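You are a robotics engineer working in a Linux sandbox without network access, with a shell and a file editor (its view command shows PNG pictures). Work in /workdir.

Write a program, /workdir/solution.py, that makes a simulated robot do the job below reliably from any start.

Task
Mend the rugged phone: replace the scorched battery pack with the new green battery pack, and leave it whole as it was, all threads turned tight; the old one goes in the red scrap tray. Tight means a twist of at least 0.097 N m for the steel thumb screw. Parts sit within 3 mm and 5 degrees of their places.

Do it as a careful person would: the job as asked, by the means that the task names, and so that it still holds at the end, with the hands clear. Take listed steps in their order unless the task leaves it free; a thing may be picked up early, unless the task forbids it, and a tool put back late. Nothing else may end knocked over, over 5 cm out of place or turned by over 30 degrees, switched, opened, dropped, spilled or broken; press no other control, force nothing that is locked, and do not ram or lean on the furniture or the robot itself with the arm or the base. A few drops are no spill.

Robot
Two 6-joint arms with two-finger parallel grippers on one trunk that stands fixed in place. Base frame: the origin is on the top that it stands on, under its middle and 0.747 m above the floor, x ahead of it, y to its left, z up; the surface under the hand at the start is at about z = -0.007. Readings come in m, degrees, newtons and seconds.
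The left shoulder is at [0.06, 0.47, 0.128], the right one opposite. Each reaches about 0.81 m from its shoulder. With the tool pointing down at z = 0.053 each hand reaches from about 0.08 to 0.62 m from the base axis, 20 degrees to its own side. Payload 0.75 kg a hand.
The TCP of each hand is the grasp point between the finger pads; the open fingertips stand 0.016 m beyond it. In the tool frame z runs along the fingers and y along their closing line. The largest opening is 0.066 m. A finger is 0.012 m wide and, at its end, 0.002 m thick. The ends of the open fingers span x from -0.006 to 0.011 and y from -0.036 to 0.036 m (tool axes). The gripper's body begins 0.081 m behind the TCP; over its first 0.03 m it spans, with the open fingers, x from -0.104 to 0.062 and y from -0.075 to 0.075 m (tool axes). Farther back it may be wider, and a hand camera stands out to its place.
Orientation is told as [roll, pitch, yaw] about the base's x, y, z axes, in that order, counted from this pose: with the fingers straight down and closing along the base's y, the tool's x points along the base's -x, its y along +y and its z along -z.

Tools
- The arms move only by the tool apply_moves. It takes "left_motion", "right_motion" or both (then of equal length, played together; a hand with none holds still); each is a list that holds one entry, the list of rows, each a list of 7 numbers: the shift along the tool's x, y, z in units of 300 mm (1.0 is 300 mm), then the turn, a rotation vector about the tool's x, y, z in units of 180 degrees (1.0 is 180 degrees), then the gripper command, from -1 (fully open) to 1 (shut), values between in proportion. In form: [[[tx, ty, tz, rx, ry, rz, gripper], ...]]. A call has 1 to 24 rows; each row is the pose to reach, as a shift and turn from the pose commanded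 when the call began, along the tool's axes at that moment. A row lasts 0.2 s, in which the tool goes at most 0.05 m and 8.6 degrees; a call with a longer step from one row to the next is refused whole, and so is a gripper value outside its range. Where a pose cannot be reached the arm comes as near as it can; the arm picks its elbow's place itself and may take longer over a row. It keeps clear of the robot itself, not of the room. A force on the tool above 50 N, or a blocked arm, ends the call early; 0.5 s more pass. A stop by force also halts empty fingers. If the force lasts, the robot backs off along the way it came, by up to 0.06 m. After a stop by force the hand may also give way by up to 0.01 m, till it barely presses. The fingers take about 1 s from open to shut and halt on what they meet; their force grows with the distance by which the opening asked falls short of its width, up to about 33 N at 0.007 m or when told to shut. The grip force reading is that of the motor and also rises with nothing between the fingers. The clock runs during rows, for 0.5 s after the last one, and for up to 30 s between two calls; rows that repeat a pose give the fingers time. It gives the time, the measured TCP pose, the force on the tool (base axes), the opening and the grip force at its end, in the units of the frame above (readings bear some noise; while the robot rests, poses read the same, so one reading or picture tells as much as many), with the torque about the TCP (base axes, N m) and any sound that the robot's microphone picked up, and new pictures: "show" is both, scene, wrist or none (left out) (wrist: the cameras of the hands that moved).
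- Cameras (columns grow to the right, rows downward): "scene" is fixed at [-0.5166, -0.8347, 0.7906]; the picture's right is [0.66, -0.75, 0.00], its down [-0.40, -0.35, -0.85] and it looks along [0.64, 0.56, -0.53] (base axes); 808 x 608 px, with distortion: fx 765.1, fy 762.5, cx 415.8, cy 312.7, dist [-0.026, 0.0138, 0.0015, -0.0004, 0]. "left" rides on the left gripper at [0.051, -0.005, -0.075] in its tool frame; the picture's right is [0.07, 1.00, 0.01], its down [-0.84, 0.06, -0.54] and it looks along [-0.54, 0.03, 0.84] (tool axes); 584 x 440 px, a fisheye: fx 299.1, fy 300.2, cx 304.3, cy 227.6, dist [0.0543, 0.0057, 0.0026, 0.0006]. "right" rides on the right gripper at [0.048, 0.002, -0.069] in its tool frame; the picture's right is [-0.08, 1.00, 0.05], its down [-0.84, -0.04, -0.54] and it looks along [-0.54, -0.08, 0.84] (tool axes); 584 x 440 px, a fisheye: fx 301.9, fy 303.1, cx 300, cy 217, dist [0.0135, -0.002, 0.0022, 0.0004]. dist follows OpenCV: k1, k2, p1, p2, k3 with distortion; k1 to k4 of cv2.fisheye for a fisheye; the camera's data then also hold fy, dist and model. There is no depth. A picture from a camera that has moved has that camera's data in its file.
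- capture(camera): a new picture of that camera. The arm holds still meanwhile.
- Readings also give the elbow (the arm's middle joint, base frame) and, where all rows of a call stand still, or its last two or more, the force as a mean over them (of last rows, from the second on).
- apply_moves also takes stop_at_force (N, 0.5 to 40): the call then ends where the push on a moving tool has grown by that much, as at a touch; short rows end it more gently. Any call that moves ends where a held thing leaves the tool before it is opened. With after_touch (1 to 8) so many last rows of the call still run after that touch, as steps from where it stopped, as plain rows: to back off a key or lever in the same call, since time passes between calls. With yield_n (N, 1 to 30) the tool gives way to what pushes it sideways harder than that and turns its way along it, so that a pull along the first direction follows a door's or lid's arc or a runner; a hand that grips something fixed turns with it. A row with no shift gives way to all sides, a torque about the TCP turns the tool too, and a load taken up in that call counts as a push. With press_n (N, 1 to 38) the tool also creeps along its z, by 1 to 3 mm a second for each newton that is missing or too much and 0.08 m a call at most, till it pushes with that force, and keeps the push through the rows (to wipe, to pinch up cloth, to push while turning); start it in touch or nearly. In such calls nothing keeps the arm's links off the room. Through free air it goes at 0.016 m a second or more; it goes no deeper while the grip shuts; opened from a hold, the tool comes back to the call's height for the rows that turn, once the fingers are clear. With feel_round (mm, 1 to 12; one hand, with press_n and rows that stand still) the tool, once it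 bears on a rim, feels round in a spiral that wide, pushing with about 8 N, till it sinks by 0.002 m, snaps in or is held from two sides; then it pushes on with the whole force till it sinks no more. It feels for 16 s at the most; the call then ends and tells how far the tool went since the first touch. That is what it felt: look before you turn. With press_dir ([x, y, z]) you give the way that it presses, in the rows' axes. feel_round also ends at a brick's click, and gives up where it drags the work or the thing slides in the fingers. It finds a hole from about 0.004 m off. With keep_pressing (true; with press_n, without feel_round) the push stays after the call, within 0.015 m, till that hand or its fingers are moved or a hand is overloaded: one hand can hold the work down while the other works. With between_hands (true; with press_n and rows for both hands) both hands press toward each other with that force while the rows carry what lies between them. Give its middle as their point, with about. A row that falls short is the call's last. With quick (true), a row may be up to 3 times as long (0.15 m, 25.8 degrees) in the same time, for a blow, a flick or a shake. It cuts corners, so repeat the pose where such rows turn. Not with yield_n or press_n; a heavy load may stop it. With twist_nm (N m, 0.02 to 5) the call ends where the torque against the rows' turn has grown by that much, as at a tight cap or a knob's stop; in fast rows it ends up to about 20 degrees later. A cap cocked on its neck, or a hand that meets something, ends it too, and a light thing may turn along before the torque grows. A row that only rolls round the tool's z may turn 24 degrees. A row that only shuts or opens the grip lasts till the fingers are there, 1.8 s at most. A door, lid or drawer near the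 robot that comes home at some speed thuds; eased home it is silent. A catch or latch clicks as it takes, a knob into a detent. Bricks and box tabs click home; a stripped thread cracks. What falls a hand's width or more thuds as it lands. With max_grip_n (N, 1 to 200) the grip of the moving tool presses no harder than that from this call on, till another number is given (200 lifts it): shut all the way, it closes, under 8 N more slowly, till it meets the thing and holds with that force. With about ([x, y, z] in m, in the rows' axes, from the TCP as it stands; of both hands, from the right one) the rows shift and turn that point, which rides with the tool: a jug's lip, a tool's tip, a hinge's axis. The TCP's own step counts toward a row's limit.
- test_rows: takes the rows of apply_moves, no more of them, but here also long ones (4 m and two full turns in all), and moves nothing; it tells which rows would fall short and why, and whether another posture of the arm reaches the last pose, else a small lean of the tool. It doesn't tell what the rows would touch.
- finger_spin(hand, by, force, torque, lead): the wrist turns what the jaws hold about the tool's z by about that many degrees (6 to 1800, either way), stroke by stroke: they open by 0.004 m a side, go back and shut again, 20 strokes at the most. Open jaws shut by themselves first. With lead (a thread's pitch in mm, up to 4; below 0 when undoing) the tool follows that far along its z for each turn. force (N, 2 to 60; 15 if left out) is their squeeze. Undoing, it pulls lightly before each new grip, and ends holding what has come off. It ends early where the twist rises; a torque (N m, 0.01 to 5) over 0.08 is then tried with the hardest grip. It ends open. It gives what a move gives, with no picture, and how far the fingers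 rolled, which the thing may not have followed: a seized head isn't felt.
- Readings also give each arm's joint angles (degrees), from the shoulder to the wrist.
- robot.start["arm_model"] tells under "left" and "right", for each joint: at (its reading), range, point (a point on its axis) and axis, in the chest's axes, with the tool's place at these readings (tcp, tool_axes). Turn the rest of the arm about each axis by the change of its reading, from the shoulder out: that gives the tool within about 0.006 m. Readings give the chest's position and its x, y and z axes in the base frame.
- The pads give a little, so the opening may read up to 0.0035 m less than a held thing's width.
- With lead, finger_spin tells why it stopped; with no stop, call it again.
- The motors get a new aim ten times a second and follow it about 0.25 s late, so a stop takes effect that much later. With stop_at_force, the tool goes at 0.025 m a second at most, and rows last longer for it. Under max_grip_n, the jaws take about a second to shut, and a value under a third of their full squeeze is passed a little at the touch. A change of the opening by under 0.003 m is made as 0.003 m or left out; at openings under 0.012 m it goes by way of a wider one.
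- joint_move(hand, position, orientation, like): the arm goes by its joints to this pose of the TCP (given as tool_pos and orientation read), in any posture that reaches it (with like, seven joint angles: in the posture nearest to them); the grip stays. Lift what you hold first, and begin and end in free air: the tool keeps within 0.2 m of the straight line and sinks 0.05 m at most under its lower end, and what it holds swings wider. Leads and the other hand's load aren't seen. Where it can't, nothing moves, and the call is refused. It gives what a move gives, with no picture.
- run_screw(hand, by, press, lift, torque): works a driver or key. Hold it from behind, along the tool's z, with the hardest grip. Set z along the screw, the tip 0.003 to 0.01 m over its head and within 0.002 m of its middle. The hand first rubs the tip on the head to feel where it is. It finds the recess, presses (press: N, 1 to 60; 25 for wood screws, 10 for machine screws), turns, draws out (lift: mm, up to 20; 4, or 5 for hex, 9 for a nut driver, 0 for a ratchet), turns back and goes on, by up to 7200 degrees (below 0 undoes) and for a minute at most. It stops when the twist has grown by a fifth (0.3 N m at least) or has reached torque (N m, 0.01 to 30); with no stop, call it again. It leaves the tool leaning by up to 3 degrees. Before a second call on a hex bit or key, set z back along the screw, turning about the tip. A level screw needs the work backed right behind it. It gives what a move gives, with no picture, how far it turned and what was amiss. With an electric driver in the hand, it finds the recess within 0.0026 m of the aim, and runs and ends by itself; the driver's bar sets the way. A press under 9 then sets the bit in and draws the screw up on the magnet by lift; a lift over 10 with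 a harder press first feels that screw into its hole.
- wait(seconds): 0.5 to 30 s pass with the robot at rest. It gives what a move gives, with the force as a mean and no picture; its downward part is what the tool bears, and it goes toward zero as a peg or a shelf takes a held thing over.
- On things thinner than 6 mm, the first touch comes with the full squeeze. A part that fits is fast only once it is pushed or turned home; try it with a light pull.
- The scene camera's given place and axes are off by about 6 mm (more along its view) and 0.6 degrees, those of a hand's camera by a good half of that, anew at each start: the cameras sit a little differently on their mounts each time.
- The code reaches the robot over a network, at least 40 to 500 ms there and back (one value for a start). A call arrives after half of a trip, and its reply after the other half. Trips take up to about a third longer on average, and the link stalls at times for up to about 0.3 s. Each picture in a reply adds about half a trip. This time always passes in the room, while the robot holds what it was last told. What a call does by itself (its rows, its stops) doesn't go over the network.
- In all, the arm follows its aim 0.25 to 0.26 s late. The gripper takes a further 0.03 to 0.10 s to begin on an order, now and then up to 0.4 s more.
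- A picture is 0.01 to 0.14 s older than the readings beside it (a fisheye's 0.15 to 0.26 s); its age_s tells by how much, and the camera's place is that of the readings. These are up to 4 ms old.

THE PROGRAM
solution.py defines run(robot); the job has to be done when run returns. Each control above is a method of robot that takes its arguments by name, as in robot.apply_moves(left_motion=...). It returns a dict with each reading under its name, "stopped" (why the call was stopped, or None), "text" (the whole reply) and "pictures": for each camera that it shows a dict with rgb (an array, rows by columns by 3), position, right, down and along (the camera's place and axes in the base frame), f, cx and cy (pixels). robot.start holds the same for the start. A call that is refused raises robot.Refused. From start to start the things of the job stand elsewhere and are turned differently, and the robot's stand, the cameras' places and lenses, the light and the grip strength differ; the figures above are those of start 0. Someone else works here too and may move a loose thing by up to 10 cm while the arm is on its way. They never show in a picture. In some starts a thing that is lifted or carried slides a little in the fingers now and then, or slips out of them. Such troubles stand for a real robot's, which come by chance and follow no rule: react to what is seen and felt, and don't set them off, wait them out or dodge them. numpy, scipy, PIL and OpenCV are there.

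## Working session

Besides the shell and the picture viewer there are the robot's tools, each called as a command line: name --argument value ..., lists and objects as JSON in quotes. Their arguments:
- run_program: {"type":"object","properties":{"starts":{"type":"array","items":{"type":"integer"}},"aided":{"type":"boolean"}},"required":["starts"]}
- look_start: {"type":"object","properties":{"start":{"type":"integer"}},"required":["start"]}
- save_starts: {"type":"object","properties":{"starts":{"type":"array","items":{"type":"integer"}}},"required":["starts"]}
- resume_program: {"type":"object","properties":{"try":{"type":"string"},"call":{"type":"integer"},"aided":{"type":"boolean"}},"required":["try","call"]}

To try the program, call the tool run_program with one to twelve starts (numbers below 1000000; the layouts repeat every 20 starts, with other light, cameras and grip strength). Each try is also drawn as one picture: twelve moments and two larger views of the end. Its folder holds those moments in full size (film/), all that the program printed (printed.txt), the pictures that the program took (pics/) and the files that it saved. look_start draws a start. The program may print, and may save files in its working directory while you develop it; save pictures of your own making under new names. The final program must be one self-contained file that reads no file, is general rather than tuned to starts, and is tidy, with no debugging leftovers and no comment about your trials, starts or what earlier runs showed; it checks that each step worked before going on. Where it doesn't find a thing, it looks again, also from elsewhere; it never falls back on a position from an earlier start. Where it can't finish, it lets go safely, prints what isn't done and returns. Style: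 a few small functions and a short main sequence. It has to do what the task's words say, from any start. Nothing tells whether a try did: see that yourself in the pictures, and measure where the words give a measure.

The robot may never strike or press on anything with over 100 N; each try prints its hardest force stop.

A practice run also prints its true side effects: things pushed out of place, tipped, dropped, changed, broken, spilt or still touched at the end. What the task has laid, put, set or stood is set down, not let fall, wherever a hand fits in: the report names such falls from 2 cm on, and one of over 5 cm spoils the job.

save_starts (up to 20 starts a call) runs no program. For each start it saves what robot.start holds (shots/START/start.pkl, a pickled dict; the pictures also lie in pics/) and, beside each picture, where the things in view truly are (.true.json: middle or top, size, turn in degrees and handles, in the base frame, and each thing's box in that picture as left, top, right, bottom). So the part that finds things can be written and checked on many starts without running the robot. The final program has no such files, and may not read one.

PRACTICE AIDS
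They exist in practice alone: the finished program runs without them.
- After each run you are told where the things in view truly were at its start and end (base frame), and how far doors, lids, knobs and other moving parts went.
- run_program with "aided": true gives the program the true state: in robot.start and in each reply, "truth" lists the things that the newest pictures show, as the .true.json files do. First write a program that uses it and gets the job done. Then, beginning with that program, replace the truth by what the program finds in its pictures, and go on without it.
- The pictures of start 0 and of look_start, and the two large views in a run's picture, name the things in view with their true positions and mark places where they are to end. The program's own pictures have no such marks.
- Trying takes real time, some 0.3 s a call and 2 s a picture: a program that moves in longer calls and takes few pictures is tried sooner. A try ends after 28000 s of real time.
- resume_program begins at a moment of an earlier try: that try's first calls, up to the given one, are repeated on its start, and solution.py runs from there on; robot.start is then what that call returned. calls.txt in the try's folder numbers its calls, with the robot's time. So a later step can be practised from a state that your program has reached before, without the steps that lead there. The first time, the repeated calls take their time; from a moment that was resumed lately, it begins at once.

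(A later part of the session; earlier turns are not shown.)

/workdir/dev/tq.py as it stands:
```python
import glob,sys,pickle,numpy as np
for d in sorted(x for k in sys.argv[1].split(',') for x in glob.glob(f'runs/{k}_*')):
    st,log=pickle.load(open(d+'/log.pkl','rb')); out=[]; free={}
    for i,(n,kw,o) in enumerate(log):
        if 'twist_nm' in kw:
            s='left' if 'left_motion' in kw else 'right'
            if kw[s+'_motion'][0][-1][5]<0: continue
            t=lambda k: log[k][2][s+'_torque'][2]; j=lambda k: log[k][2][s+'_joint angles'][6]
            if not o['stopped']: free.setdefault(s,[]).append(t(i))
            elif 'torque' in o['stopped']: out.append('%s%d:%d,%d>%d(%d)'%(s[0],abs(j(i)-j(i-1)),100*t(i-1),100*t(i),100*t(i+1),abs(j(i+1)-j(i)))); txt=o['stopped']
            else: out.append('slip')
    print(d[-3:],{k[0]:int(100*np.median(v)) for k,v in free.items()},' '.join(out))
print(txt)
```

```bash
cd /workdir && cat src/40_job.py
```

```text
# ---------------------------------------------------------------- finding things

class Bench:
    """The two arms and what is known of the things on the table."""

    def __init__(self, robot):
        readings = dict(robot.start)
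        self.left, self.right = self.arms = [Arm(robot, side, readings) for side in ("left", "right")]
        self.cover = Part("cover", (128, 58, 11), "yellow", warmth,
                          stripes=np.arange(-3, 4) * 9.35, bite=7, proud=11, entry=8)
        self.new = Part("new pack", (75.6, 47.7, 12), "green", greenness, bite=5, proud=8, entry=4)
        self.old = Part("scorched pack", (75.6, 47.7, 12), "brown", brownness, bite=5, proud=8)
        self.tray = Part("scrap tray", (136, 95, 28), "red")
        self.troubles = (Trouble, robot.Refused)
        self.table, self.phone = -0.005, None


def nearest(bench, pose):
    return min(bench.arms, key=lambda arm: arm.distance(pose))


def go(bench, arm, goal):
    """Bring a hand to a pose, over the things on the table and with the other arm out of the way.

    The cover is carried lowest, since a fall could throw its loose screws out.
    """
    for mover, pose in [(other, other.rest) for other in bench.arms if other is not arm] + [(arm, goal)]:
        if mover is arm or not within(mover.pose(), pose, spread(30, 20)):
            mover.travel(pose, bench.table + {None: 0.075, bench.cover: 0.03}.get(mover.load, 0.05))


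def look_from(bench, arm, pose):
    go(bench, arm, arm.drawn_in(pose))
    return arm.look()


def lookout(arm, x, y):
    return level(x, y * arm.sign, arm.rest[2, 3], yaw_of(arm.rest))


def search(bench, part, height, arms):
    """Look over the table from one place after another till the part shows."""
    yaw = 90 * DEG if part.pose is None else yaw_of(part.pose)
    guess = level(z=bench.table + height, yaw=yaw)
    for x, ys in ((0.25, (0.25, 0.13, 0.36, 0.03)), (0.15, (0.07, 0.2)), (0.28, (0.46,))):
        for arm in arms:
            if any(part.see(look_from(bench, arm, lookout(arm, x, y)), guess, radius=1) for y in ys):
                return
    raise Trouble(f"the {part.name} is nowhere to be seen")


def see_near(bench, part, view, guess):
    """Look for a part from close by, where its label can be read too."""
    found = part.see(view, guess)
    if found and part is bench.new:
        part.pose = label_forward(view, part.pose, part.scale)
    return found


def locate(bench, part):
    """Look at a part from right above it; follow it or search for it if it has moved."""
    for _ in range(5):
        arm, before = nearest(bench, part.pose), part.pose
        facing = min(flat(before), flat(before) @ level(yaw=np.pi),
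                     key=lambda pose: abs(wrap(yaw_of(pose) - yaw_of(arm.rest) * 1.2)))
        view = look_from(bench, arm, facing @ level(-0.015, 0, 0.1))
        if not see_near(bench, part, view, before):
            search(bench, part, part.size[2], sorted(bench.arms, key=lambda other: other is not arm))
        elif norm((part.pose - before)[:2, 3]) < 0.03:
            return view
    raise Trouble(f"the {part.name} cannot be made out")


def fit_joints(bench, sights):
    """Joint errors and the cover's pose and size from (arm, joints, cover before the camera) sights."""
    def misfit(guess):
        cover, scale, zeros = level(*guess[:4]), guess[4], dict(zip(bench.arms, guess[5:].reshape(2, 6)))
        misses = [six_of(inv(cover) @ arm.chain(joints + zeros[arm])[0] @ arm.eye
                         @ frame(seen[:3, :3], seen[:3, 3] * scale)) / spread(0.8, 0.25)
                  for arm, joints, seen in sights]
        usual = np.tile([0.8, 0.3, 0.4, 2, 1.5, 2], 2) * DEG
        return np.r_[np.ravel(misses), guess[5:] / usual, (scale - 1) / 0.05]

    cover = bench.cover
    start = np.r_[cover.pose[:3, 3], yaw_of(cover.pose), cover.scale, bench.left.zero, bench.right.zero]
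    best = least_squares(misfit, start, loss="soft_l1", f_scale=2).x
    cover.pose, (bench.left.zero, bench.right.zero) = level(*best[:4]), best[5:].reshape(2, 6)
    cover.scale = bench.new.scale = bench.old.scale = best[4]
    note("cal", cover.pose, cover.scale, bench.left.zero / DEG, bench.right.zero / DEG, np.std(misfit(best)))


def calibrate(bench):
    """Look at the cover with both hands from several sides, to learn where the hands truly are."""
    cover, sights = bench.cover, []
    for arm in sorted(bench.arms, key=lambda arm: arm.distance(cover.pose)):
        count = len(sights)
        for x, y, z, turn in ((0, 0, 0.13, 0), (0, -0.03, 0.1, 20), (0, 0.03, 0.1, -20),
                              (0, 0, 0.04, 0), (-0.05, 0, 0.045, 0)):
            middle = level(*cover.pose[:3, 3], arm.bearing(cover.pose) - 10 * DEG * arm.sign)
            view = look_from(bench, arm, middle @ level(x, y, z, turn * DEG))
            if cover.see(view, cover.pose):
                seen = inv(view.pose) @ cover.pose
                sights.append((arm, arm.joints(), frame(seen[:3, :3], seen[:3, 3] / cover.scale)))
                fit_joints(bench, sights)
        if len(sights) < count + 2:
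            raise Trouble(f"the {arm.side} hand does not see the cover well enough")
    bench.phone = above(cover.pose, -cover.size[2])
    bench.table, bench.old.pose = bench.phone[2, 3] - 0.022 * cover.scale, bench.old.seat(bench.phone)
    for part in (cover, bench.new, bench.old, bench.tray):  # the leaflet behind shows their likenesses
        part.farthest = bench.phone[0, 3] + 0.11


def measure_phone(bench, view, tilt):
    edges = scaled(PHONE_EDGES, bench.cover.scale)
    return fit_edges([(view, warmth(view.rgb), edges)], bench.phone, spread(5, (tilt, tilt, 2)), 5 * MM)


def see_phone(bench, view):
    pose, share = measure_phone(bench, view, 0.5)
    note("phone", pose, share)
    if share < 0.5:
        raise Trouble("the phone is not in its place")
    bench.phone = pose


def learn_marks(bench, arm, hover):
    """Edges of the phone and its holder, by which a hand at this pose over it can steer when loaded."""
    for height in (0.035, 0):
        see_phone(bench, look_from(bench, arm, above(flat(bench.phone) @ hover, height)))
    arm.settle(flat(bench.phone) @ hover, MM)
    view = arm.look()
    see_phone(bench, view)
    points = (grid(-0.085, 0.11, -0.06, 0.06, 0.3 * MM) - [0, 0, 0.004]) * bench.cover.scale
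    return [(tone, learn_edges(view, tone(view.rgb), bench.phone, points)) for tone in (brightness, warmth)]


def ways(bench, part, pose, reach=REACH):
    """The (arm, turn) pairs with which a hand has room to hold the part at this pose, best first."""
    def roomy(arm, hand):
        body = carry(hand, [(0.105, 0, 0), (-0.08, 0, 0), (0, 0.08, 0), (0, -0.08, 0)])
        at_leaflet = hand[0, 0] > 0.8 and hand[0, 3] > bench.phone[0, 3] - 0.01
        at_pole = norm(body[:, :2], axis=1).min() < 0.045
        return arm.distance(hand) < reach and abs(arm.swivel(hand)) < 160 * DEG and not (at_leaflet or at_pole)

    pairs = [(arm, turn) for arm in bench.arms for turn in (0, np.pi) if roomy(arm, part.grasp(pose, turn))]
    return sorted(pairs, key=lambda way: (way[0].distance(pose), abs(way[0].swivel(part.grasp(pose, way[1])))))


def free_place(bench, arm, part, wish, yaws, suits):
    """A pose for the part on bare table, as near to the wished point as suits."""
    step = 4 * MM
    points = grid(0, 0.44, wish[1] - 0.3, wish[1] + 0.3, step) + [0, 0, bench.table]
    bare = np.any([bare_table(look_from(bench, arm, lookout(arm, 0.2, y)), points) for y in (0.26, 0.14, 0.02)], 0)
    bare &= points[..., 0] < bench.phone[0, 3] + 0.05
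    half = np.array([part.size[0] / 2 + 0.012, WIDE / 2 + 0.018])
    footprints = [np.float32(np.all(patch(norm(half), step, yaw) < half, -1)) for yaw in yaws]
    clutter = np.array([1 - cv2.filter2D(np.float32(bare), -1, footprint / footprint.sum(),
                                         borderType=cv2.BORDER_CONSTANT) for footprint in footprints])
    cost = 10 * clutter + norm(points[..., :2] - wish, axis=-1)
    keep(bare)
    for index in sorted(zip(*np.nonzero(clutter < 0.04)), key=lambda index: cost[index]):
        place = level(*points[index[1:]] + [0, 0, part.size[2]], yaws[index[0]])
        if suits(place):
            note("place", part.name, place, clutter[index])
            return place
    raise Trouble(f"there is no free place for the {part.name}")


# ---------------------------------------------------------------- handling parts

def pick(bench, arm, part, turn):
    """Take a part across its width, looking at it all the way down, and lift it clear."""
    def grasp():
        before = part.pose
        if not (see_near(bench, part, arm.look(), before) and within(part.pose, before, spread(15, 12))):
            raise Trouble(f"the {part.name} has moved")
        return part.grasp(part.pose if tilt_of(part.pose) > 4 * DEG else flat(part.pose), turn)

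    go(bench, arm, above(part.grasp(flat(part.pose), turn), 0.04))
    arm.jaws(part.size[1] + 0.01)
    arm.glide(grasp() @ level(z=part.bite + 6 * MM), pace=0.008)
    for _ in range(4):
        goal = grasp()
        if within(arm.pose(), goal, spread((1.5, 0.8, 20), (3, 3, 1.5))):
            break
        arm.settle(goal @ level(z=part.bite + 4 * MM))
    if arm.lower(goal) > 1.5 * MM:
        arm.jaws(part.size[1] + 3 * MM)
        arm.lower(goal)
    goal = grasp()
    note("grasp", inv(goal) @ arm.pose())
    if not within(arm.pose(), above(goal, -1.5 * MM), spread((6, 5, 4), 6)):
        raise Trouble(f"the fingers did not get round the {part.name}")
    if abs(arm.jaws(0) + 2 * MM - part.size[1]) > 4 * MM:
        raise Trouble(f"the fingers did not get hold of the {part.name}")
    arm.load, arm.hold, arm.source = part, inv(part.grasp(np.eye(4), turn)), flat(part.pose)
    lift(bench, arm, 0.024)
    truth("picked")


def lift(bench, arm, height):
    """Raise the held part. If the phone hangs on it, set it back and undo the screws more."""
    def phone_heights():
        phone, _ = measure_phone(bench, check_hold(arm), 3)
        return carry(phone, [(SCREW_X, 0, 0), (-SCREW_X, 0, 0)])[:, 2]

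    start, part = arm.pose(), arm.load
    before = phone_heights() if is_at_seat(bench, part) else None
    for first in (6.5, 7.5, 8.5):
        if (arm.pose() - start)[2, 3] < 7 * MM:
            arm.nudge(start, max(first * MM - (arm.pose() - start)[2, 3], 1.5 * MM))
    if before is not None:
        rise = phone_heights() - before
        note("lift", (arm.pose() - start)[2, 3], rise / MM)
        if rise.max() > 1.7 * MM:
            arm.lower(start)
            release(arm)
            for end in (-1, 1) if part is bench.cover else ():
                undo_screw(bench, end, 3)
            raise Trouble(f"the phone still hung on the {part.name}")
    arm.glide(above(start, height), pace=3 * MM)


def is_at_seat(bench, part):
    return within(part.pose, part.seat(bench.phone), spread(12, 12))


def check_hold(arm):
    """Look how the part lies in the fingers now. Gives the view, with the part masked."""
    view, hand, part = arm.look(), arm.pose(), arm.load
    if arm.read("finger_gap") < part.size[1] - 8 * MM:
        raise Trouble(f"the {part.name} slipped out")
    if part.see(view, hand @ arm.hold) and norm((part.pose - hand)[:3, 3]) < 0.04:
        arm.hold = inv(hand) @ part.pose
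    note("hold", arm.hold)
    view.hide(part.corners(hand @ arm.hold))
    return view


def release(arm):
    part = arm.load
    arm.steer([arm.joints()])  # no lead, so that the hand does not creep on
    part.pose, arm.load = arm.pose() @ arm.hold, None
    arm.jaws(part.size[1] + 7 * MM)
    arm.glide(above(arm.pose(), 0.035), pace=5 * MM)
    arm.jaws(WIDE)
    truth("released")


def set_down(bench, arm, place):
    go(bench, arm, above(place, 0.026) @ inv(arm.hold))
    check_hold(arm)
    goal = place @ inv(arm.hold)
    arm.glide(above(goal, 0.015), pace=6 * MM)
    if arm.lower(goal, 6 * MM) > 10 * MM:
        raise Trouble(f"something lies under the {arm.load.name}")
    release(arm)


def insert(bench, arm, marks):
    """Line the held part up over its seat in the phone and ease it in; lift it again if it catches."""
    part = arm.load

    def aim():
        view = check_hold(arm)
        sets = [(view, tone(view.rgb), edges) for tone, edges in marks]
        phone, share = fit_edges(sets, bench.phone, spread(3, (0.5, 0.5, 1)), 3 * MM)
        if share > 0.4:
            bench.phone = phone
        note("aim", inv(part.seat(bench.phone)) @ arm.pose() @ arm.hold, share)
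        return part.seat(bench.phone) @ inv(arm.hold)

    def line_up():
        for _ in range(8):
            hover = above(aim(), part.hover)
            if within(arm.pose(), hover, spread((1, 1, 2), (1.2, 1.2, 1))):
                break
            arm.settle(hover, tries=3)
        arm.nudge(hover, -1.5 * MM)

    def enters():
        stalls = 0
        for _ in range(18):
            goal = aim()
            clearance = (arm.pose() - goal)[2, 3] - part.entry * part.scale
            if clearance < -0.55 * MM or stalls == 3:
                break
            stalls += not arm.creep(goal) and clearance < MM
        note("rim", clearance / MM, stalls)
        truth("lowered")
        return clearance < -0.55 * MM

    go(bench, arm, above(part.seat(bench.phone), part.hover + 0.011) @ inv(arm.hold))
    for _ in range(10):
        line_up()
        # The cover slides home by itself: a screw that meets its thread under a held cover may spring out.
        if enters() and (part is bench.cover or arm.lower(aim()) < 2.5 * MM):
            return release(arm)
        lift(bench, arm, 0.01)
    raise Trouble(f"the {part.name} does not go into its seat")


def bring_near(bench, part, wanted):
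    """One of the wanted ways to take the part; if need be it is first laid where there is one."""
    def fitting(pose, *reach):
        return [way for way in wanted if way in ways(bench, part, pose, *reach)]

    in_the_way = part is not bench.old and within(flat(part.pose), bench.phone, spread((110, 60, 60), 360))
    if in_the_way or not fitting(part.pose):
        if not ways(bench, part, part.pose, REACH + 0.01):
            raise Trouble(f"no hand reaches the {part.name}")
        arm, turn = ways(bench, part, part.pose, REACH + 0.01)[0]
        place = free_place(bench, arm, part, (0.19, 0), np.arange(12) * 30 * DEG, lambda pose: (
            (arm, turn) in ways(bench, part, pose, REACH - 0.02)
            and all(fitting(pose @ level(yaw=slant * DEG), REACH - 0.02) for slant in (-12, 12))))
        pick(bench, arm, part, turn)
        set_down(bench, arm, place)
        locate(bench, part)
    if not fitting(part.pose):
        raise Trouble(f"the {part.name} does not lie within reach")
    return fitting(part.pose)[0]


def is_seated(bench, part):
    view = locate(bench, part)
    if not is_at_seat(bench, part):
        return False
    view.hide(part.corners(part.pose))
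    see_phone(bench, view)
    note("seated?", inv(part.seat(bench.phone)) @ part.pose)
    slack = 2 if part is bench.cover else 3.3  # a pack's sides show, which makes it seem nearer
    return within(part.pose, part.seat(bench.phone), spread((3, 2.5, slack), (1.8, 1.8, 3)))


def let_go(bench):
    """Put back what a hand still holds, open the fingers and raise both hands."""
    for arm in bench.arms:
        if arm.load and arm.jaws(0) > arm.load.size[1] - 8 * MM:
            try:
                set_down(bench, arm, arm.source)
            except bench.troubles:
                arm.lower(above(arm.pose(), bench.table - arm.pose()[2, 3]))
                release(arm)
        if arm.load:
            fallen = flat(arm.pose() @ arm.hold)
            arm.load.pose, arm.load = above(fallen, bench.table + 0.02 - fallen[2, 3]), None
        if arm.opening == 0:
            arm.jaws(arm.read("finger_gap") + 0.012)
        if arm.pose()[2, 3] < bench.table + 0.07:
            arm.glide(above(arm.pose(), bench.table + 0.075 - arm.pose()[2, 3]), pace=6 * MM)
        arm.jaws(WIDE)


# ---------------------------------------------------------------- screws

SWEEP = 160 * DEG
TWIST = 0.11


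def straddle(arm, head):
    arm.jaws(0.03)
    arm.settle(above(head, 0.015), MM)
    if arm.lower(head) > 4 * MM:
        raise Trouble("the fingers did not get round the screw")


def reach_screw(bench, end):
    """Put the nearer hand's open fingers round a screw, centred first if it sits off its hole."""
    cover = bench.cover
    arm = nearest(bench, cover.pose @ level(end * SCREW_X))
    offset = level(end * SCREW_X * cover.scale, yaw=np.pi * (arm is bench.left))
    for _ in range(4):
        for height in (0.048, 0.021):
            view = look_from(bench, arm, above(flat(cover.pose) @ offset, height))
            if not cover.see(view, cover.pose):
                raise Trouble("the cover cannot be made out")
        hole = flat(cover.pose @ offset)
        head, shift = above(hole, 3.3 * MM), find_head(view, hole, cover.scale)
        if abs(shift[1]) < 2.5 * MM and norm(shift) < 4 * MM:
            straddle(arm, head)
            return arm, head
        straddle(arm, head @ level(*shift))
        arm.jaws(0)
        for across in np.linspace(shift[1], -4 * MM * np.sign(shift[1]), 5)[1:]:
            arm.nudge(head @ level(y=across))
        arm.jaws(0.03)
        leave_screw(arm)
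    raise Trouble("a screw does not sit in its hole")


def leave_screw(arm):
    arm.glide(above(arm.pose(), 0.04), pace=8 * MM)
    arm.jaws(WIDE)
    truth("left screw")


def grip_screw(arm, head, swivel):
    arm.roll(swivel - arm.swivel(arm.pose()), pace=22 * DEG)
    arm.settle(level(*head[:3, 3], arm.bearing(head) + swivel), MM, 6)
    if not 0.011 < arm.jaws(0) < 0.021:
        raise Trouble("the fingers did not get hold of the screw")


def stroke(arm, head, sense, run_up=0.0):
    """One turn of the wrist: sense 1 undoes, -1 does up. Gives the angle up to a stop by twist."""
    start = -SWEEP * (sense + arm.sign) / 2
    grip_screw(arm, head, start + sense * run_up)
    if run_up:
        arm.nudge(arm.pose(), -MM, touching=True)  # a screw that is lifted drops back into its thread
        arm.roll(-sense * run_up)
    turned = np.inf
    if arm.roll(sense * SWEEP, twist_nm=TWIST):
        turned = abs(arm.swivel(arm.pose()) - start)
        arm.roll(sense * 12 * DEG, pace=5 * DEG)
    note("stroke", sense, turned / DEG, inv(head) @ arm.pose(), arm.read("torque")[2], arm.read("finger_gap"))
    arm.jaws(0.03)
    return turned


def wind(arm, head, sense, strokes):
    """Turn a screw stroke by stroke; True if it comes to a stop that holds in a fresh grip too."""
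    return any(stroke(arm, head, sense) < np.inf and stroke(arm, head, sense) < 40 * DEG
               for _ in range(strokes))


def undo_screw(bench, end, strokes=17):
    """Turn a screw out of its thread, and to and fro over the thread's start, where it may hang."""
    arm, head = reach_screw(bench, end)
    wind(arm, head, 1, strokes)
    if all(stroke(arm, head, 1, run_up=105 * DEG) < np.inf for _ in range(3)):
        raise Trouble("a screw does not come free")
    leave_screw(arm)


def start_screw(bench, end):
    arm, head = reach_screw(bench, end)
    wind(arm, head, -1, 7)
    leave_screw(arm)


def tighten_screw(bench, end):
    arm, head = reach_screw(bench, end)
    if not wind(arm, head, -1, 22):
        raise Trouble("a screw does not get tight")
    leave_screw(arm)


# ---------------------------------------------------------------- the job

def find_things(bench):
    for arm in bench.arms:
        for y in (0.36, 0.28, 0.2):
            go(bench, arm, lookout(arm, 0.21, y))
            if arm.find_own_fingers():
                break
    search(bench, bench.cover, 0.033, [bench.right, bench.left])
    calibrate(bench)
    search(bench, bench.new, bench.new.size[2], [bench.left, bench.right])
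    search(bench, bench.tray, bench.tray.size[2], [bench.right, bench.left])


def take_cover_off(bench):
    cover = bench.cover
    locate(bench, cover)
    if cover.pose[2, 3] > bench.table + cover.size[2] + 8 * MM:
        arm, turn = ways(bench, cover, cover.pose, REACH + 0.01)[0]
        wish = bench.phone[:2, 3] + [-0.14, 0.12 * arm.sign]
        place = free_place(bench, arm, cover, wish, [yaw_of(bench.phone)],
                           lambda pose: (arm, turn) in ways(bench, cover, pose, REACH - 0.03))
        pick(bench, arm, cover, turn)
        set_down(bench, arm, place)


def is_scrapped(bench):
    view = locate(bench, bench.tray)
    pose, score = bench.old.spot(view, above(bench.tray.pose, -0.012), 0.06)
    note("scrapped?", inv(bench.tray.pose) @ pose, score)
    return score > 0.2 and within(pose, bench.tray.pose, spread((40, 22, 40), 360))


def scrap_old_pack(bench):
    old, tray = bench.old, bench.tray
    if is_scrapped(bench):
        return
    locate(bench, old)
    arm, turn = bring_near(bench, old, [(nearest(bench, tray.pose), turn) for turn in (0, np.pi)])
    pick(bench, arm, old, turn)
    go(bench, arm, tray.pose @ level(-0.02, 0, 0.025))
    if tray.overlap(check_hold(arm)) < 0.5:
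        raise Trouble("the scrap tray has moved")
    set_down(bench, arm, tray.pose @ level(z=4 * MM + old.size[2] - tray.size[2], yaw=turn))
    if not is_scrapped(bench):
        raise Trouble("the scorched pack is not in the tray")


def fit(bench, part):
    if is_seated(bench, part):
        return
    arm, turn = bring_near(bench, part, ways(bench, part, part.seat(bench.phone)))
    marks = learn_marks(bench, arm, part.grasp(part.seat(level(z=part.hover - MM)), turn))
    pick(bench, arm, part, turn)
    insert(bench, arm, marks)
    if not is_seated(bench, part):
        raise Trouble(f"the {part.name} does not sit right")


def put_cover_on(bench):
    if not is_seated(bench, bench.cover):
        take_cover_off(bench)
        fit(bench, bench.new)
        fit(bench, bench.cover)


def check_cover(bench):
    if not is_seated(bench, bench.cover):
        raise Trouble("the cover does not sit right")


STEPS = {"find the things": find_things,
         "undo the right screw": lambda bench: undo_screw(bench, -1),
         "undo the left screw": lambda bench: undo_screw(bench, 1),
         "take the cover off": take_cover_off,
         "put the scorched pack in the tray": scrap_old_pack,
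         "fit the new pack": lambda bench: fit(bench, bench.new),
         "put the cover on": put_cover_on,
         "start the right screw": lambda bench: start_screw(bench, -1),
         "tighten the left screw": lambda bench: tighten_screw(bench, 1),
         "tighten the right screw": lambda bench: tighten_screw(bench, -1),
         "check the cover": check_cover}


def attempt(bench, step, tries=8):
    """Do a step; after trouble let go and begin it anew."""
    for count in range(tries):
        try:
            if count:
                let_go(bench)
            step(bench)
            return True
        except bench.troubles as trouble:
            print("Trouble:", trouble)
            note("TROUBLE", trouble)
            truth("trouble")
    return False


def withdraw(bench):
    let_go(bench)
    go(bench, bench.left, bench.left.rest)


def run(robot):
    bench, undone = Bench(robot), list(STEPS)
    bench, undone = resume(robot, bench, undone)
    while undone and attempt(bench, STEPS[undone[0]]):
        undone.pop(0)
        checkpoint(bench, undone)
    attempt(bench, withdraw, 3)
    print("Not done: " + ", ".join(undone) if undone else "The phone is mended.")
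```

```bash
cd /workdir && cat src/10_geometry.py src/20_view.py src/25_parts.py
```

```text
"""Replace the battery pack of the rugged phone.

Poses are 4x4 matrices in the base frame, z up. A part's origin is the middle of its top face, x
along its length. The phone's origin is the middle of its bay, level with its back, x toward the
lenses. A hand's origin lies between its fingertips, x the way its camera looks.
"""
import cv2
import numpy as np
from scipy.ndimage import gaussian_filter1d, map_coordinates
from scipy.optimize import least_squares
from scipy.spatial.transform import Rotation

MM = 0.001
DEG = np.pi / 180
inv = np.linalg.inv
norm = np.linalg.norm


class Trouble(Exception):
    """A step that could not be done."""


# ---------------------------------------------------------------- poses

def frame(rotation=np.eye(3), position=(0, 0, 0)):
    pose = np.eye(4)
    pose[:3, :3], pose[:3, 3] = rotation, position
    return pose


def motion(six):
    """The pose for a shift and a rotation vector."""
    return frame(Rotation.from_rotvec(six[3:]).as_matrix(), six[:3])


def six_of(pose):
    return np.r_[pose[:3, 3], Rotation.from_matrix(pose[:3, :3]).as_rotvec()]


def way_to(goal, pose):
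    """The shift and turn, along the base's axes, that lead from a pose to a goal."""
    return np.r_[(goal - pose)[:3, 3], six_of(goal @ inv(pose))[3:]]


def level(x=0.0, y=0.0, z=0.0, yaw=0.0):
    cos, sin = np.cos(yaw), np.sin(yaw)
    return frame([[cos, -sin, 0], [sin, cos, 0], [0, 0, 1]], (x, y, z))


def above(pose, height):
    return level(z=height) @ pose


def yaw_of(pose):
    return np.arctan2(-pose[0, 1], pose[1, 1])


def tilt_of(pose):
    return np.arccos(min(pose[2, 2], 1))


def flat(pose):
    return level(*pose[:3, 3], yaw_of(pose))


def wrap(angle):
    return (angle + np.pi) % (2 * np.pi) - np.pi


def carry(pose, points):
    return np.asarray(points) @ pose[:3, :3].T + pose[:3, 3]


def spread(shift, turn):
    """Six margins from millimetres and degrees."""
    return np.r_[np.broadcast_to(shift, 3) * MM, np.broadcast_to(turn, 3) * DEG]


def within(pose, other, margins):
    return bool(np.all(abs(six_of(inv(other) @ pose)) <= margins))


def grid(x0, x1, y0, y1, step):
    x, y = np.mgrid[x0:x1:step, y0:y1:step]
    return np.stack([x, y, 0 * x], -1)


def patch(radius, step, yaw):
    """A square grid round the origin, as distances along and across the direction yaw."""
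    half = np.ceil(radius / step) * step
    points = grid(-half, half + step / 2, -half, half + step / 2, step)
    return abs(carry(level(yaw=-yaw), points)[..., :2])


# ---------------------------------------------------------------- pictures

class View:
    """A fisheye picture, the pose of its camera and the pixels that nothing near hides."""

    def __init__(self, picture, pose):
        self.lens, self.pose = picture, pose
        self.rgb = balanced(picture["rgb"].astype(np.float32))
        self.clear = np.zeros(self.rgb.shape[:2], np.uint8)
        self.clear[4:-4, 4:-4] = 1

    def project(self, points):
        x, y, z = np.moveaxis(carry(inv(self.pose), points), -1, 0)
        lens, radius = self.lens, np.hypot(x, y) + 1e-12
        angle = np.arctan2(radius, z)
        gain = angle * np.polyval([*lens["dist"][3::-1], 1], np.minimum(angle, 1.3) ** 2) / radius
        return np.stack([lens["f"] * gain * x + lens["cx"], lens["fy"] * gain * y + lens["cy"]], -1)

    def at(self, image, points):
        """An image's values at points in space, and whether these are in sight."""
        pixels = self.project(points)
        return sample(image, pixels), sample(self.clear, pixels, 0) > 0

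    def hide(self, corners):
        """Mask what lies behind the convex body with these corners."""
        share = np.linspace(0, 1, 9)[:, None, None, None]
        points = (share * corners[:, None] + (1 - share) * corners).reshape(-1, 3)
        outline = cv2.convexHull(self.project(points).astype(np.int32))
        cv2.fillConvexPoly(self.clear, outline, 0)
        cv2.polylines(self.clear, [outline], True, 0, 8)


def sample(image, pixels, order=1):
    return map_coordinates(image, [pixels[..., 1], pixels[..., 0]], order=order, mode="nearest")


def balanced(rgb):
    """The picture without its colour cast: the pale table comes out grey."""
    pixels = cv2.resize(rgb, None, fx=0.25, fy=0.25, interpolation=cv2.INTER_AREA).reshape(-1, 3)
    low, high = pixels.min(1), pixels.max(1)
    pale = pixels[(low > 60) & (high < 250) & (high < 1.45 * low)]
    return rgb / np.median(pale / pale[:, 1:2], 0) if len(pale) else rgb


def brightness(rgb):
    return rgb.mean(-1)


def warmth(rgb):
    return rgb[..., 0] - rgb[..., 2]


def brownness(rgb):
    return 2 * np.minimum(warmth(rgb), 3.7 * rgb[..., 1] - 2 * rgb[..., 0])


def greenness(rgb):
    return rgb[..., 1] - rgb[..., 0]


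def colour_map(rgb, colour):
    """How much each pixel is of the named colour, from 0 to 1."""
    rgb = cv2.GaussianBlur(rgb, (0, 0), 0.8) + 8
    red, blue = np.log(rgb[..., 0] / rgb[..., 1]), np.log(rgb[..., 2] / rgb[..., 1])
    shade = rgb.max(-1) / np.percentile(rgb.max(-1), 85)
    margins = {"yellow": (-blue - 0.2, 2 * red + 0.1, 0.2 - blue - 1.3 * red),
               "green": (-red - 0.12, -blue),
               "red": (red + 0.25 * blue - 0.26,),
               "brown": (red - blue - 0.11, 2 * red - 0.05, blue + 0.6, 0.45 - red - 0.25 * blue, 0.9 - shade)}
    return np.clip(np.min(margins[colour], 0) / 0.2, 0, 1)


def edge(start, end, lower, step=2 * MM, trim=MM):
    """Rows of point, tangent and the way to where the image is lower, along a straight edge."""
    start, end = np.array(start, float), np.array(end, float)
    length = norm(end - start)
    tangent = (end - start) / length
    count = max(2, int((length - 2 * trim) / step) + 1)
    points = start + np.linspace(trim, length - trim, count)[:, None] * tangent
    return np.c_[points, np.tile([*tangent, *lower], (count, 1))]


def rectangle(x0, x1, y0, y1, z, sign=1, trim=MM):
    """The edges of a rectangle in which the image is higher (sign 1) or lower (-1) than around."""
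    return np.vstack([edge((x0, y0, z), (x1, y0, z), (0, -sign, 0), trim=trim),
                      edge((x0, y1, z), (x1, y1, z), (0, sign, 0), trim=trim),
                      edge((x0, y0, z), (x0, y1, z), (-sign, 0, 0), trim=trim),
                      edge((x1, y0, z), (x1, y1, z), (sign, 0, 0), trim=trim)])


def circle(x, radius):
    angle = np.arange(0, 360, 15) * DEG
    outward = np.c_[np.cos(angle), np.sin(angle), 0 * angle]
    return np.c_[radius * outward + [x, 0, 0], np.cross([0, 0, 1], outward), outward]


def find_edges(view, image, pose, edges, reach):
    """The steepest fall of the image across each edge point: pixels, normals, found, in sight."""
    at = view.project(carry(pose, edges[:, :3]))
    along = view.project(carry(pose, edges[:, :3] + 1e-4 * edges[:, 3:6])) - at
    lower = view.project(carry(pose, edges[:, :3] + 1e-4 * edges[:, 6:])) - at
    normal = along[:, ::-1] * [-1, 1] / norm(along, axis=1)[:, None]
    normal *= np.sign(np.sum(normal * lower, 1))[:, None]
    steps = np.arange(-reach - 2, reach + 2.01, 0.5)
    pixels = at[:, None] + steps[:, None] * normal[:, None]
    fall = -2 * gaussian_filter1d(sample(image, pixels), 1.6, axis=1, order=1)
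    row = np.arange(len(edges))
    peak = np.argmax((fall * np.exp(-0.5 * (steps / reach) ** 2))[:, 4:-4], 1) + 4
    peak += np.argmax([fall[row, peak + d] for d in range(-2, 3)], 0) - 2
    before, top, after = (fall[row, peak + d] for d in (-1, 0, 1))
    nudge = 0.25 * np.clip((before - after) / (before - 2 * top + after - 1e-9), -2, 2)
    hit = at + (steps[peak] + nudge)[:, None] * normal
    seen = sample(view.clear, at, 0) > 0
    found = seen & (top > 3) & (top >= np.maximum(before, after)) & (sample(view.clear, hit, 0) > 0)
    return hit, normal, found, seen


def fit_edges(sets, guess, doubt, slack=3.5 * MM):
    """The pose that lays (view, image, edges) sets on their pictures, and the share that fits."""
    six, first = np.zeros(6), sets[0][0]
    pixels = slack * first.lens["f"] / norm((guess - first.pose)[:3, 3])
    for reach in np.maximum(np.round(pixels * np.array([1, 0.7, 0.4, 0.2, 0])), 2):
        finds = [find_edges(view, image, guess @ motion(six), edges, reach)
                 for view, image, edges in sets]

        def misfit(six):
            pose = guess @ motion(six)
            return np.concatenate([
                np.sum((view.project(carry(pose, edges[:, :3])) - hit) * normal, 1)[found]
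                for (view, _, edges), (hit, normal, found, _) in zip(sets, finds)])

        slope = np.array([misfit(six + d) - misfit(six - d) for d in np.eye(6) * 1e-5]).T / 2e-5
        for _ in range(8):
            miss = misfit(six)
            weight = 1 / (1 + (4 * miss / reach) ** 2)
            six = six - np.linalg.solve(slope.T * weight @ slope + np.diag(doubt ** -2.0),
                                        slope.T @ (weight * miss) + six / doubt ** 2)
    seen = sum(find[3].sum() for find in finds)
    return guess @ motion(six), np.sum(abs(misfit(six)) < 1) / max(seen, 30)


def learn_edges(view, image, pose, points):
    """The edges that an image shows on a grid of points, to know that place again."""
    plan, seen = view.at(cv2.GaussianBlur(image, (0, 0), 1.2), carry(pose, points))
    slope_x, slope_y = np.gradient(plan)
    ridges = cv2.Canny(np.int16(slope_y * 100), np.int16(slope_x * 100), 200, 300, L2gradient=True)
    keep = (ridges > 0) & (cv2.erode(np.uint8(seen), np.ones((7, 7))) > 0)
    lower = -np.stack([slope_x, slope_y, 0 * plan], -1)[keep]
    lower /= norm(lower, axis=1)[:, None]
    return np.c_[points[keep], np.cross([0, 0, 1], lower), lower][::3]


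def bare_table(view, points):
    """Which points of the table show as light and free of any outline."""
    tone = cv2.GaussianBlur(np.log(view.rgb + 25), (0, 0), 1.5)
    slope = np.hypot(*np.gradient(tone, axis=(0, 1))).max(-1)
    light = brightness(view.rgb)
    busy = (slope > 0.04) | (light < 0.4 * np.percentile(light, 75))
    busy, seen = view.at(cv2.dilate(np.float32(busy), None), points)
    return seen & (busy == 0)


# ---------------------------------------------------------------- parts

SCREW_X = 0.053
LEAST_MATCH = 0.25
PHONE_EDGES = np.vstack(
    [circle(end * SCREW_X, 0.0042) for end in (1, -1)]
    + [rectangle(x0, x1, y - 0.0036, y + 0.0036, -0.0005)
       for x0, x1 in ((-0.0718, -0.0536), (0.0779, 0.0951)) for y in (0.0362, -0.0362)]
    + [edge((-0.035, side * 0.0406, -0.0024), (0.058, side * 0.0406, -0.0024), (0, side, 0), 4 * MM)
       for side in (1, -1)])


class Part:
    """A box-shaped thing: its look, where it was last seen and how it is held and fitted.

    Lengths are given in mm: bite is how far the fingertips reach below its top, proud how far it
    stands above the phone's back when fitted. From entry above that place on its seat guides it.
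    """

    def __init__(self, name, size, colour, contrast=None, stripes=(), bite=0, proud=0, entry=0):
        self.name, self.colour, self.contrast = name, colour, contrast
        self.nominal, self.stripes = np.array(size) * MM, np.array(stripes) * MM
        self.bite, self.proud, self.entry, self.hover = np.array([bite, proud, entry, entry + 5]) * MM
        self.scale, self.pose = 1.0, None
        self.farthest = 0.48  # how far ahead it may lie

    @property
    def size(self):
        return self.nominal * self.scale

    def corners(self, pose):
        signs = [(x, y, z) for x in (-0.5, 0.5) for y in (-0.5, 0.5) for z in (0, -1)]
        return carry(pose, signs * self.size)

    def seat(self, phone):
        return phone @ level(z=self.proud * self.scale)

    def grasp(self, pose, turn):
        return pose @ level(z=-self.bite, yaw=turn)

    def edges(self, view, pose):
        """The edges of the top face, and its stripes. A striped part does without those that face the view."""
        x, y = self.nominal[:2] / 2
        outline = rectangle(-x, x, -y, y, 0, trim=3 * MM)
        if len(self.stripes):
            eye = carry(inv(pose), view.pose[:3, 3]) / self.scale
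            outline = outline[np.sum((eye - outline[:, :3]) * outline[:, 6:], 1) < 0]
        stripes = [rectangle(x - 0.00195, x + 0.00195, -0.022, 0.022, 0, -1) for x in self.stripes]
        return scaled(np.vstack([outline, *stripes]), self.scale)

    def measure(self, view, guess, slack):
        """The part's exact pose near a guess, and the share of its edges that are there."""
        return fit_edges([(view, self.contrast(view.rgb), self.edges(view, guess))], guess, spread(10, 3), slack)

    def template(self, yaw, step):
        offsets = patch(norm(self.size[:2] / 2 + 0.01), step, yaw)
        outside = np.max(offsets - self.size[:2] / 2, -1)
        face = np.clip(0.5 - outside / (2 * step), 0, 1)
        for x in self.stripes * self.scale:
            face[np.all(abs(offsets - [x, 0]) < [0.002, 0.022], -1)] = 0
        rest = (outside < 0.01) - face
        return np.float32(face / face.sum() - rest / rest.sum())

    def spot(self, view, guess, radius, step=1.5 * MM):
        """The level pose round a guess where colour and shape match best, and how well (up to 1)."""
        x, y, z = guess[:3, 3]
        x0, x1 = np.clip([x - radius, x + radius], -0.02, self.farthest)
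        y0, y1 = np.clip([y - radius, y + radius], -0.58, 0.45)
        points = grid(x0, x1 + step, y0, y1 + step, step) + [0, 0, z]
        colour, seen = view.at(colour_map(view.rgb, self.colour), points)
        plan = np.float32(np.where(seen, colour, 0.1))
        yaws = yaw_of(guess) + np.arange(-88, 90, 4) * DEG
        scores = np.array([cv2.filter2D(plan, -1, self.template(yaw, step), borderType=cv2.BORDER_CONSTANT)
                           for yaw in yaws])
        best, row, column = np.unravel_index(scores.argmax(), scores.shape)
        return level(*points[row, column], yaws[best]), scores.max()

    def overlap(self, view):
        """How well the part's colour fills the place where it was last seen, as far as that shows."""
        points = grid(-0.09, 0.09, -0.07, 0.07, 2 * MM)
        colour, seen = view.at(colour_map(view.rgb, self.colour), carry(self.pose, points))
        coloured, inside = colour > 0.2, np.all(abs(points[..., :2]) < self.size[:2] / 2, -1)
        return np.sum(seen & coloured & inside) / max(1, np.sum(seen & (coloured | inside)))

    def see(self, view, guess, radius=0.13):
        """Look for the part round a guess; True, with its pose noted, if it is there."""
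        pose, score = self.spot(view, guess, radius)
        share, slack = 1, 3.5 * MM if len(self.stripes) else 6 * MM
        if self.contrast and score > LEAST_MATCH:
            fits = [self.measure(view, guess, MM), self.measure(view, guess, slack)]
            fits += [self.measure(view, pose @ level(x), slack) for x in (0, 0.009, -0.009)]
            best = max(share for _, share in fits)
            pose, share = next(fit for fit in fits if fit[1] > best - 0.03)
        note("see", self.name, pose, "score", score, "share", share)
        # A bare outline also fits a larger thing, but at a wrong height.
        found = score > LEAST_MATCH and share > 0.6 and (len(self.stripes) > 0 or abs(pose - guess)[2, 3] < 0.03)
        if found:
            self.pose = pose
        return found


def scaled(edges, scale):
    return np.c_[edges[:, :3] * scale, edges[:, 3:]]


def find_head(view, hole, scale, step=0.4 * MM):
    """Where a screw's head shows on the cover, as a shift from its hole."""
    points = grid(-0.022, 0.022, -0.022, 0.022, step)
    plan, _ = view.at(warmth(view.rgb) / (view.rgb[..., 0] + 15), carry(above(hole, 0.011 * scale), points))
    yellow = np.clip(plan / np.percentile(plan, 75), 0, 1)
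    radius = norm(patch(0.012, step, 0), axis=-1) / scale
    head, rim = (cv2.filter2D(yellow, -1, ring / ring.sum()) for ring in (radius < 0.008, abs(radius - 0.00925) < 0.00125))
    scores = (rim - head) * (head < 0.35) * (norm(points, axis=-1) < 0.01)
    note("head", points.reshape(-1, 3)[scores.argmax()] / MM, head.flat[scores.argmax()], scores.max())
    if scores.max() < 0.25:
        raise Trouble("a screw is not in the cover")
    return points.reshape(-1, 3)[scores.argmax()]


def label_forward(view, pose, scale):
    """A pack's pose turned so that x points to the end where its label's lines begin."""
    lines = grid(0.004, 0.030, -0.017, -0.006, 0.5 * MM) * scale

    def ink(pose):
        begun, blank = (view.at(view.rgb[..., 0], carry(pose, lines * [end, 1, 1]))[0] for end in (1, -1))
        return abs(np.diff(begun)).mean() - abs(np.diff(blank)).mean()

    note("ink", ink(pose), ink(pose @ level(yaw=np.pi)))
    return max(pose, pose @ level(yaw=np.pi), key=ink)
```

```bash
cd /workdir && cat src/30_arm.py; python dev/tq.py 049 | tail -40
```

```text
# ---------------------------------------------------------------- arms

JOINTS = [0, 1, 3, 4, 5, 6]
FRICTION = np.array([0.24, 0.68, 0.38, 0.03, 0.03, 0.22]) * DEG  # how far a joint trails its aim
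HAND = frame(np.diag([-1.0, 1.0, -1.0]), (0, 0, 0.0163))  # the hand's frame in the tool's
WIDE = 0.066
REACH = 0.575
FINGER_HULLS = MM * np.array([
    [(0.5, 0, 0), (-10, 0, 0), (-10, 2.4, 1), (0.5, 2.4, 1),
     (29, 8, 78), (29, 36, 78), (-24, 7, 74), (-24, 35, 74)],
    [(x, y, z) for x in (-10, -31) for y in (6, 45) for z in (58, 80)]])


def finger_edges(gap):
    """The outline of both fingers in the hand's frame, as its camera sees it."""
    one = np.vstack([edge((0.46, 0.1, 0.03), (22.72, 6.28, 61.3), (-1, 1, 0), 2, 2.5),
                     edge((0.46, 0.1, 0.03), (-9.8, 0.16, 0.05), (0, 1, 1), 0.7, 1.8),
                     edge((-9.85, 2.36, 2.3), (-16.89, 18.65, 38.3), (1, -1, 0), 2, 1)])
    one[:, :3] = one[:, :3] * MM + [0, gap / 2, 0]
    return np.vstack([one, one * ([1, -1, 1] * 3)])


class Arm:
    """One arm with its gripper and camera. Poses are corrected for the joints' zero errors."""

    def __init__(self, robot, side, readings):
        self.robot, self.side, self.readings = robot, side, readings
        self.sign = 1 if side == "left" else -1
        model, camera = readings["arm_model"][side], readings["pictures"][side]
        self.chest = frame(np.array(readings["chest axes"]).T, readings["chest position"])
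        self.home = np.radians(model["at"])[JOINTS]
        self.points = np.array(model["point"])[JOINTS]
        self.shoulder = carry(self.chest, self.points[0])[:2]
        axes = np.array(model["axis"])[JOINTS]
        self.axes = axes / norm(axes, axis=1)[:, None]
        self.hand = motion(six_of(frame(np.array(model["tool_axes"]).T, model["tcp"]))) @ HAND
        camera_axes = np.array([camera["right"], camera["down"], camera["along"]]).T
        self.eye = inv(self.read_pose()) @ motion(six_of(frame(camera_axes, camera["position"])))
        self.zero, self.lead = np.zeros(6), np.zeros(6)
        self.opening, self.held_up = WIDE, False
        self.rest = level(0.25, 0.36 * self.sign, 0.19, -90 * DEG * self.sign)
        self.load = self.hold = None  # the part in the fingers, and its pose in the hand's frame
        self.source = None  # where that part was taken from

    def read(self, name):
        return self.readings[f"{self.side}_{name}"]

    def read_pose(self):
        turn = Rotation.from_euler("xyz", self.read("orientation"), degrees=True).as_matrix()
        return frame(turn, self.read("tool_pos")) @ frame(HAND[:3, :3]) @ HAND

    def chain(self, joints):
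        """The hand's pose and Jacobian at these joint angles."""
        pose, axes, points = self.chest, [], []
        turns = Rotation.from_rotvec(self.axes * (joints - self.home)[:, None]).as_matrix()
        for turn, axis, point in zip(turns, self.axes, self.points):
            axes.append(pose[:3, :3] @ axis)
            points.append(carry(pose, point))
            pose = pose @ frame(turn, point - turn @ point)
        pose = pose @ self.hand
        return pose, np.c_[np.cross(axes, pose[:3, 3] - points), axes].T

    def solve(self, pose, joints):
        """Joint angles for a pose, found from nearby ones; None where it is out of reach."""
        for _ in range(30):
            now, jacobian = self.chain(joints)
            miss = way_to(pose, now)
            if norm(miss) < 1e-5:
                return joints
            step = np.linalg.lstsq(jacobian, miss, rcond=1e-4)[0]
            joints = joints + step / max(1, abs(step).max() / 0.3)
        return None

    def joints(self):
        read = np.radians(self.read("joint angles"))[JOINTS]
        finer = self.solve(self.read_pose(), read)
        return read if finer is None else finer

    def pose(self):
        return self.chain(self.joints() + self.zero)[0]

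    def distance(self, pose):
        return norm(pose[:2, 3] - self.shoulder)

    def bearing(self, pose):
        return np.arctan2(*(pose[:2, 3] - self.shoulder)[::-1])

    def swivel(self, pose):
        """How far the hand is turned from the line of the arm."""
        return wrap(yaw_of(pose) - self.bearing(pose))

    def drawn_in(self, pose):
        """The pose, moved toward the shoulder as far as is needed to reach it."""
        reach = np.sqrt((REACH + 0.02) ** 2 - (pose[2, 3] + 0.09) ** 2)
        share = min(0, reach / self.distance(pose) - 1)
        return level(*(pose[:2, 3] - self.shoulder) * share) @ pose

    def play(self, moves, **options):
        """Play moves of the hand from its commanded pose; any stop but by twist is trouble."""
        grip = float(np.clip(1 - 2 * self.opening / WIDE, -1, 1))
        units = [0.3] * 3 + [np.pi] * 3
        rows = [(six_of(HAND @ move @ inv(HAND)) / units).tolist() + [grip] for move in moves]
        reply = self.robot.apply_moves(**{self.side + "_motion": [rows]}, **options)
        self.readings.update(reply)
        if reply["stopped"]:
            self.lead = np.zeros(6)
            if "torque grew" not in reply["stopped"]:
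                raise Trouble(reply["stopped"])
        return bool(reply["stopped"])

    def steer(self, path, touching=False):
        """Follow joint angles, with each moving joint's aim set ahead of it by its friction.

        What is left of the way is put down to sag, unless the hand may be touching and was held up.
        """
        joints, start = self.joints(), self.read_pose()
        aimed = inv(self.chain(joints + self.lead)[0])
        speeds = np.diff([joints, *path], axis=0) * len(path)
        leads = FRICTION * np.clip(speeds / (0.12 * DEG), -1, 1)
        moves = [aimed @ self.chain(step + lead)[0] for step, lead in zip(path, leads)]
        self.play(moves + moves[-1:])
        self.lead = path[-1] + leads[-1] - self.joints()
        come, asked = ((pose - start)[2, 3] for pose in (self.read_pose(), self.chain(path[-1])[0]))
        self.held_up = touching and abs(come) < 0.6 * abs(asked)
        if not self.held_up:
            moved = abs(self.joints() - joints) > 0.3 * DEG
            self.lead = np.where(moved, leads[-1], np.clip(self.lead, -FRICTION, FRICTION))

    def glide(self, goal, pace=0.03, touching=False):
        """One straight move of the hand, turning the way that the wrist allows."""
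        start = self.pose()
        shift = goal[:3, 3] - start[:3, 3]
        turn = self.swivel(goal) + self.bearing(goal) - self.swivel(start) - self.bearing(start)
        lean = six_of(inv(level(yaw=turn) @ start) @ goal) * [0, 0, 0, 1, 1, 1]
        count = int(max(norm(shift) / pace, (abs(turn) + 2 * norm(lean)) / (6 * DEG))) + 1
        path = [self.joints() + self.zero]
        for share in np.arange(1, count + 1) / count:
            place = level(*start[:3, 3] + shift * share, turn * share)
            path.append(self.solve(place @ frame(start[:3, :3]) @ motion(lean * share), path[-1]))
            if path[-1] is None:
                raise Trouble(f"the {self.side} hand does not reach {goal[:3, 3].round(3)}")
        for piece in np.array_split(path[1:] - self.zero, count // 22 + 1):
            self.steer(piece, touching)

    def travel(self, goal, height):
        """Go to a pose, crossing over no lower than the given height."""
        here = self.pose()
        if norm((goal - here)[:2, 3]) > 0.01 or abs(self.swivel(goal) - self.swivel(here)) > 10 * DEG:
            if here[2, 3] < height - 4 * MM:
                self.glide(above(here, height - here[2, 3]), pace=0.008)
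            if goal[2, 3] < height - 4 * MM:
                self.glide(above(goal, height - goal[2, 3]), pace=0.02)
        self.glide(goal, pace=0.01 if goal[2, 3] < height else 0.025)

    def step_to(self, goal, rise):
        """A small joint move: up or down with the whole arm, over the goal with the wrist, which sticks least."""
        pose, jacobian = self.chain(self.joints() + self.zero)
        step = np.linalg.solve(jacobian, [0, 0, rise, 0, 0, 0])
        step[3:] += np.linalg.solve(jacobian[[0, 1, 5], 3:], way_to(goal, pose)[[0, 1, 5]])
        return step

    def nudge(self, goal, rise=0.0, touching=False):
        step = self.step_to(goal, rise)
        self.steer([self.joints() + step / 2, self.joints() + step], touching)

    def creep(self, goal):
        """After a move down, go on by a hair with the lead that the joints have; True if the hand sank."""
        before, aimed, step = self.pose(), self.joints() + self.lead, self.step_to(goal, -0.7 * MM)
        self.play([inv(self.chain(aimed)[0]) @ self.chain(aimed + step)[0]] * 2)
        self.lead = aimed + step - self.joints()
        return (before - self.pose())[2, 3] > 0.3 * MM

    def settle(self, goal, across=0.6 * MM, tries=8):
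        """Correct the pose till it reads as the goal."""
        for _ in range(tries):
            miss = way_to(goal, self.pose())
            if norm(miss[:2]) > 3 * MM or abs(miss[2]) > 5 * MM or norm(miss[3:5]) > DEG:
                self.glide(goal, pace=0.008)
            elif abs(miss[2]) > 1.3 * MM:
                self.nudge(goal, miss[2])
            elif norm(miss[:2]) > across or abs(miss[5]) > across / 0.05:
                self.nudge(goal)
            else:
                return

    def lower(self, goal, extra=0.0):
        """Go down in short steps to extra below the goal, or till something bears; the height left."""
        left = aim = (self.pose() - goal)[2, 3]
        while left + extra > 0.8 * MM:
            aim -= np.clip(left + extra, 1.5 * MM, 4.5 * MM)
            self.nudge(goal, aim - left, touching=True)
            left = (self.pose() - goal)[2, 3]
            note("  lower", inv(goal) @ self.pose(), self.read("contact_force"))
            if not self.held_up:
                aim = left
            elif left - aim > 7 * MM or self.read("contact_force")[2] > 7:
                break
        return left

    def roll(self, angle, pace=13 * DEG, **options):
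        """Turn the hand about its own axis, anticlockwise from above; True if the twist stopped it."""
        count = int(abs(angle) / pace) + 1
        return self.play([level(yaw=angle * min(1, n / count)) for n in range(1, count + 2)], **options)

    def jaws(self, opening):
        self.opening = min(opening, WIDE)
        self.play([np.eye(4)] * 2)
        return self.read("finger_gap")

    def picture(self):
        return self.robot.capture(camera=self.side)["pictures"][self.side]

    def look(self):
        hand = self.pose()
        view = View(self.picture(), hand @ self.eye)
        for hull in FINGER_HULLS + [0, self.read("finger_gap") / 2, 0]:
            for side in (1, -1):
                view.hide(carry(hand, hull * [1, side, 1]))
        keep(view)
        return view

    def find_own_fingers(self):
        """Correct the camera's place on the hand by where it sees the fingers; True if it did."""
        sets = []
        for opening in (0.03, WIDE):
            gap = self.jaws(opening)
            view = View(self.picture(), self.eye)
            sets.append((view, np.minimum(view.rgb.max(2), 150), finger_edges(gap)))
        shifts = np.mgrid[-8:8.1, -8:8.1, -18:18.1:2].reshape(3, -1).T * MM @ self.eye[:3, :3].T
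        contrast = 0
        for view, image, edges in sets:
            image = cv2.GaussianBlur(np.minimum(image, 110), (0, 0), 1.5)
            for side in (1, -1):
                points = shifts[:, None] + edges[::2, :3] - side * MM * edges[::2, 6:]
                contrast = contrast + side * sample(image, view.project(points), 0).sum(1)
        hand, share = fit_edges(sets, level(*shifts[np.argmax(contrast)]), spread(5, 0.15), 2 * MM)
        note("fingers", self.side, hand, share)
        if share > 0.7:
            self.eye = inv(hand) @ self.eye
        return share > 0.7


500 {'r': 7} r56:-13,-16>26(10) r11:-5,-15>24(10) r43:-13,-20>21(10) r10:-11,-26>26(10)
501 {'r': 8} r45:-10,-12>12(10) r66:-7,-28>34(10) r9:10,-33>30(9) r129:-6,-22>30(10) r3:-7,-28>41(10)
505 {'r': 8} r158:-3,-10>19(11) r45:9,-11>19(10) r15:-1,-9>23(11) r19:4,-9>13(11) r30:-11,-18>22(10) r7:-2,-10>17(11)
507 {'r': 12, 'l': 8} l28:-1,-20>31(10) l5:0,-4>8(11) r78:-7,-26>37(10) r4:-11,-21>27(10)
508 {'l': 10} l158:3,-18>34(9) l18:-9,-28>32(10) l155:4,-28>28(10) slip l14:-11,-23>28(10) l16:-10,-20>25(10)
509 {'l': 8} l135:-6,-28>35(10) l3:-4,-28>24(10) l150:6,-27>35(10) l7:0,-26>32(10)
511 {'r': 8, 'l': 8} l140:-5,-17>25(10) l6:-10,-13>21(10) r136:-8,-20>24(10) r25:-3,-7>20(11)
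513 {'r': 8} r116:4,-28>32(10) r6:0,-19>28(10) r122:4,-18>28(10) r4:-3,-19>28(10)
514 {'r': 8, 'l': 8} l112:-3,-16>19(10) l20:1,-18>13(11) r118:-4,-21>24(10) r6:-12,-9>20(10)
515 {'r': 11, 'l': 9} l15:-3,-23>17(10) l8:-10,-31>31(10) r47:1,-30>27(10) r27:6,-21>28(10)
517 {'r': 8, 'l': 10} l7:0,-28>35(9) l15:1,-26>32(10) r22:-4,-23>28(10) r3:-6,-28>31(10)
518 {'r': 7} r49:-6,-17>25(10) r4:-8,-20>11(10) r56:3,-17>25(10) r7:-9,-13>17(10)
stopped in row 3 (right hand): the torque grew by the amount asked; the commanded pose is now the measured one
```

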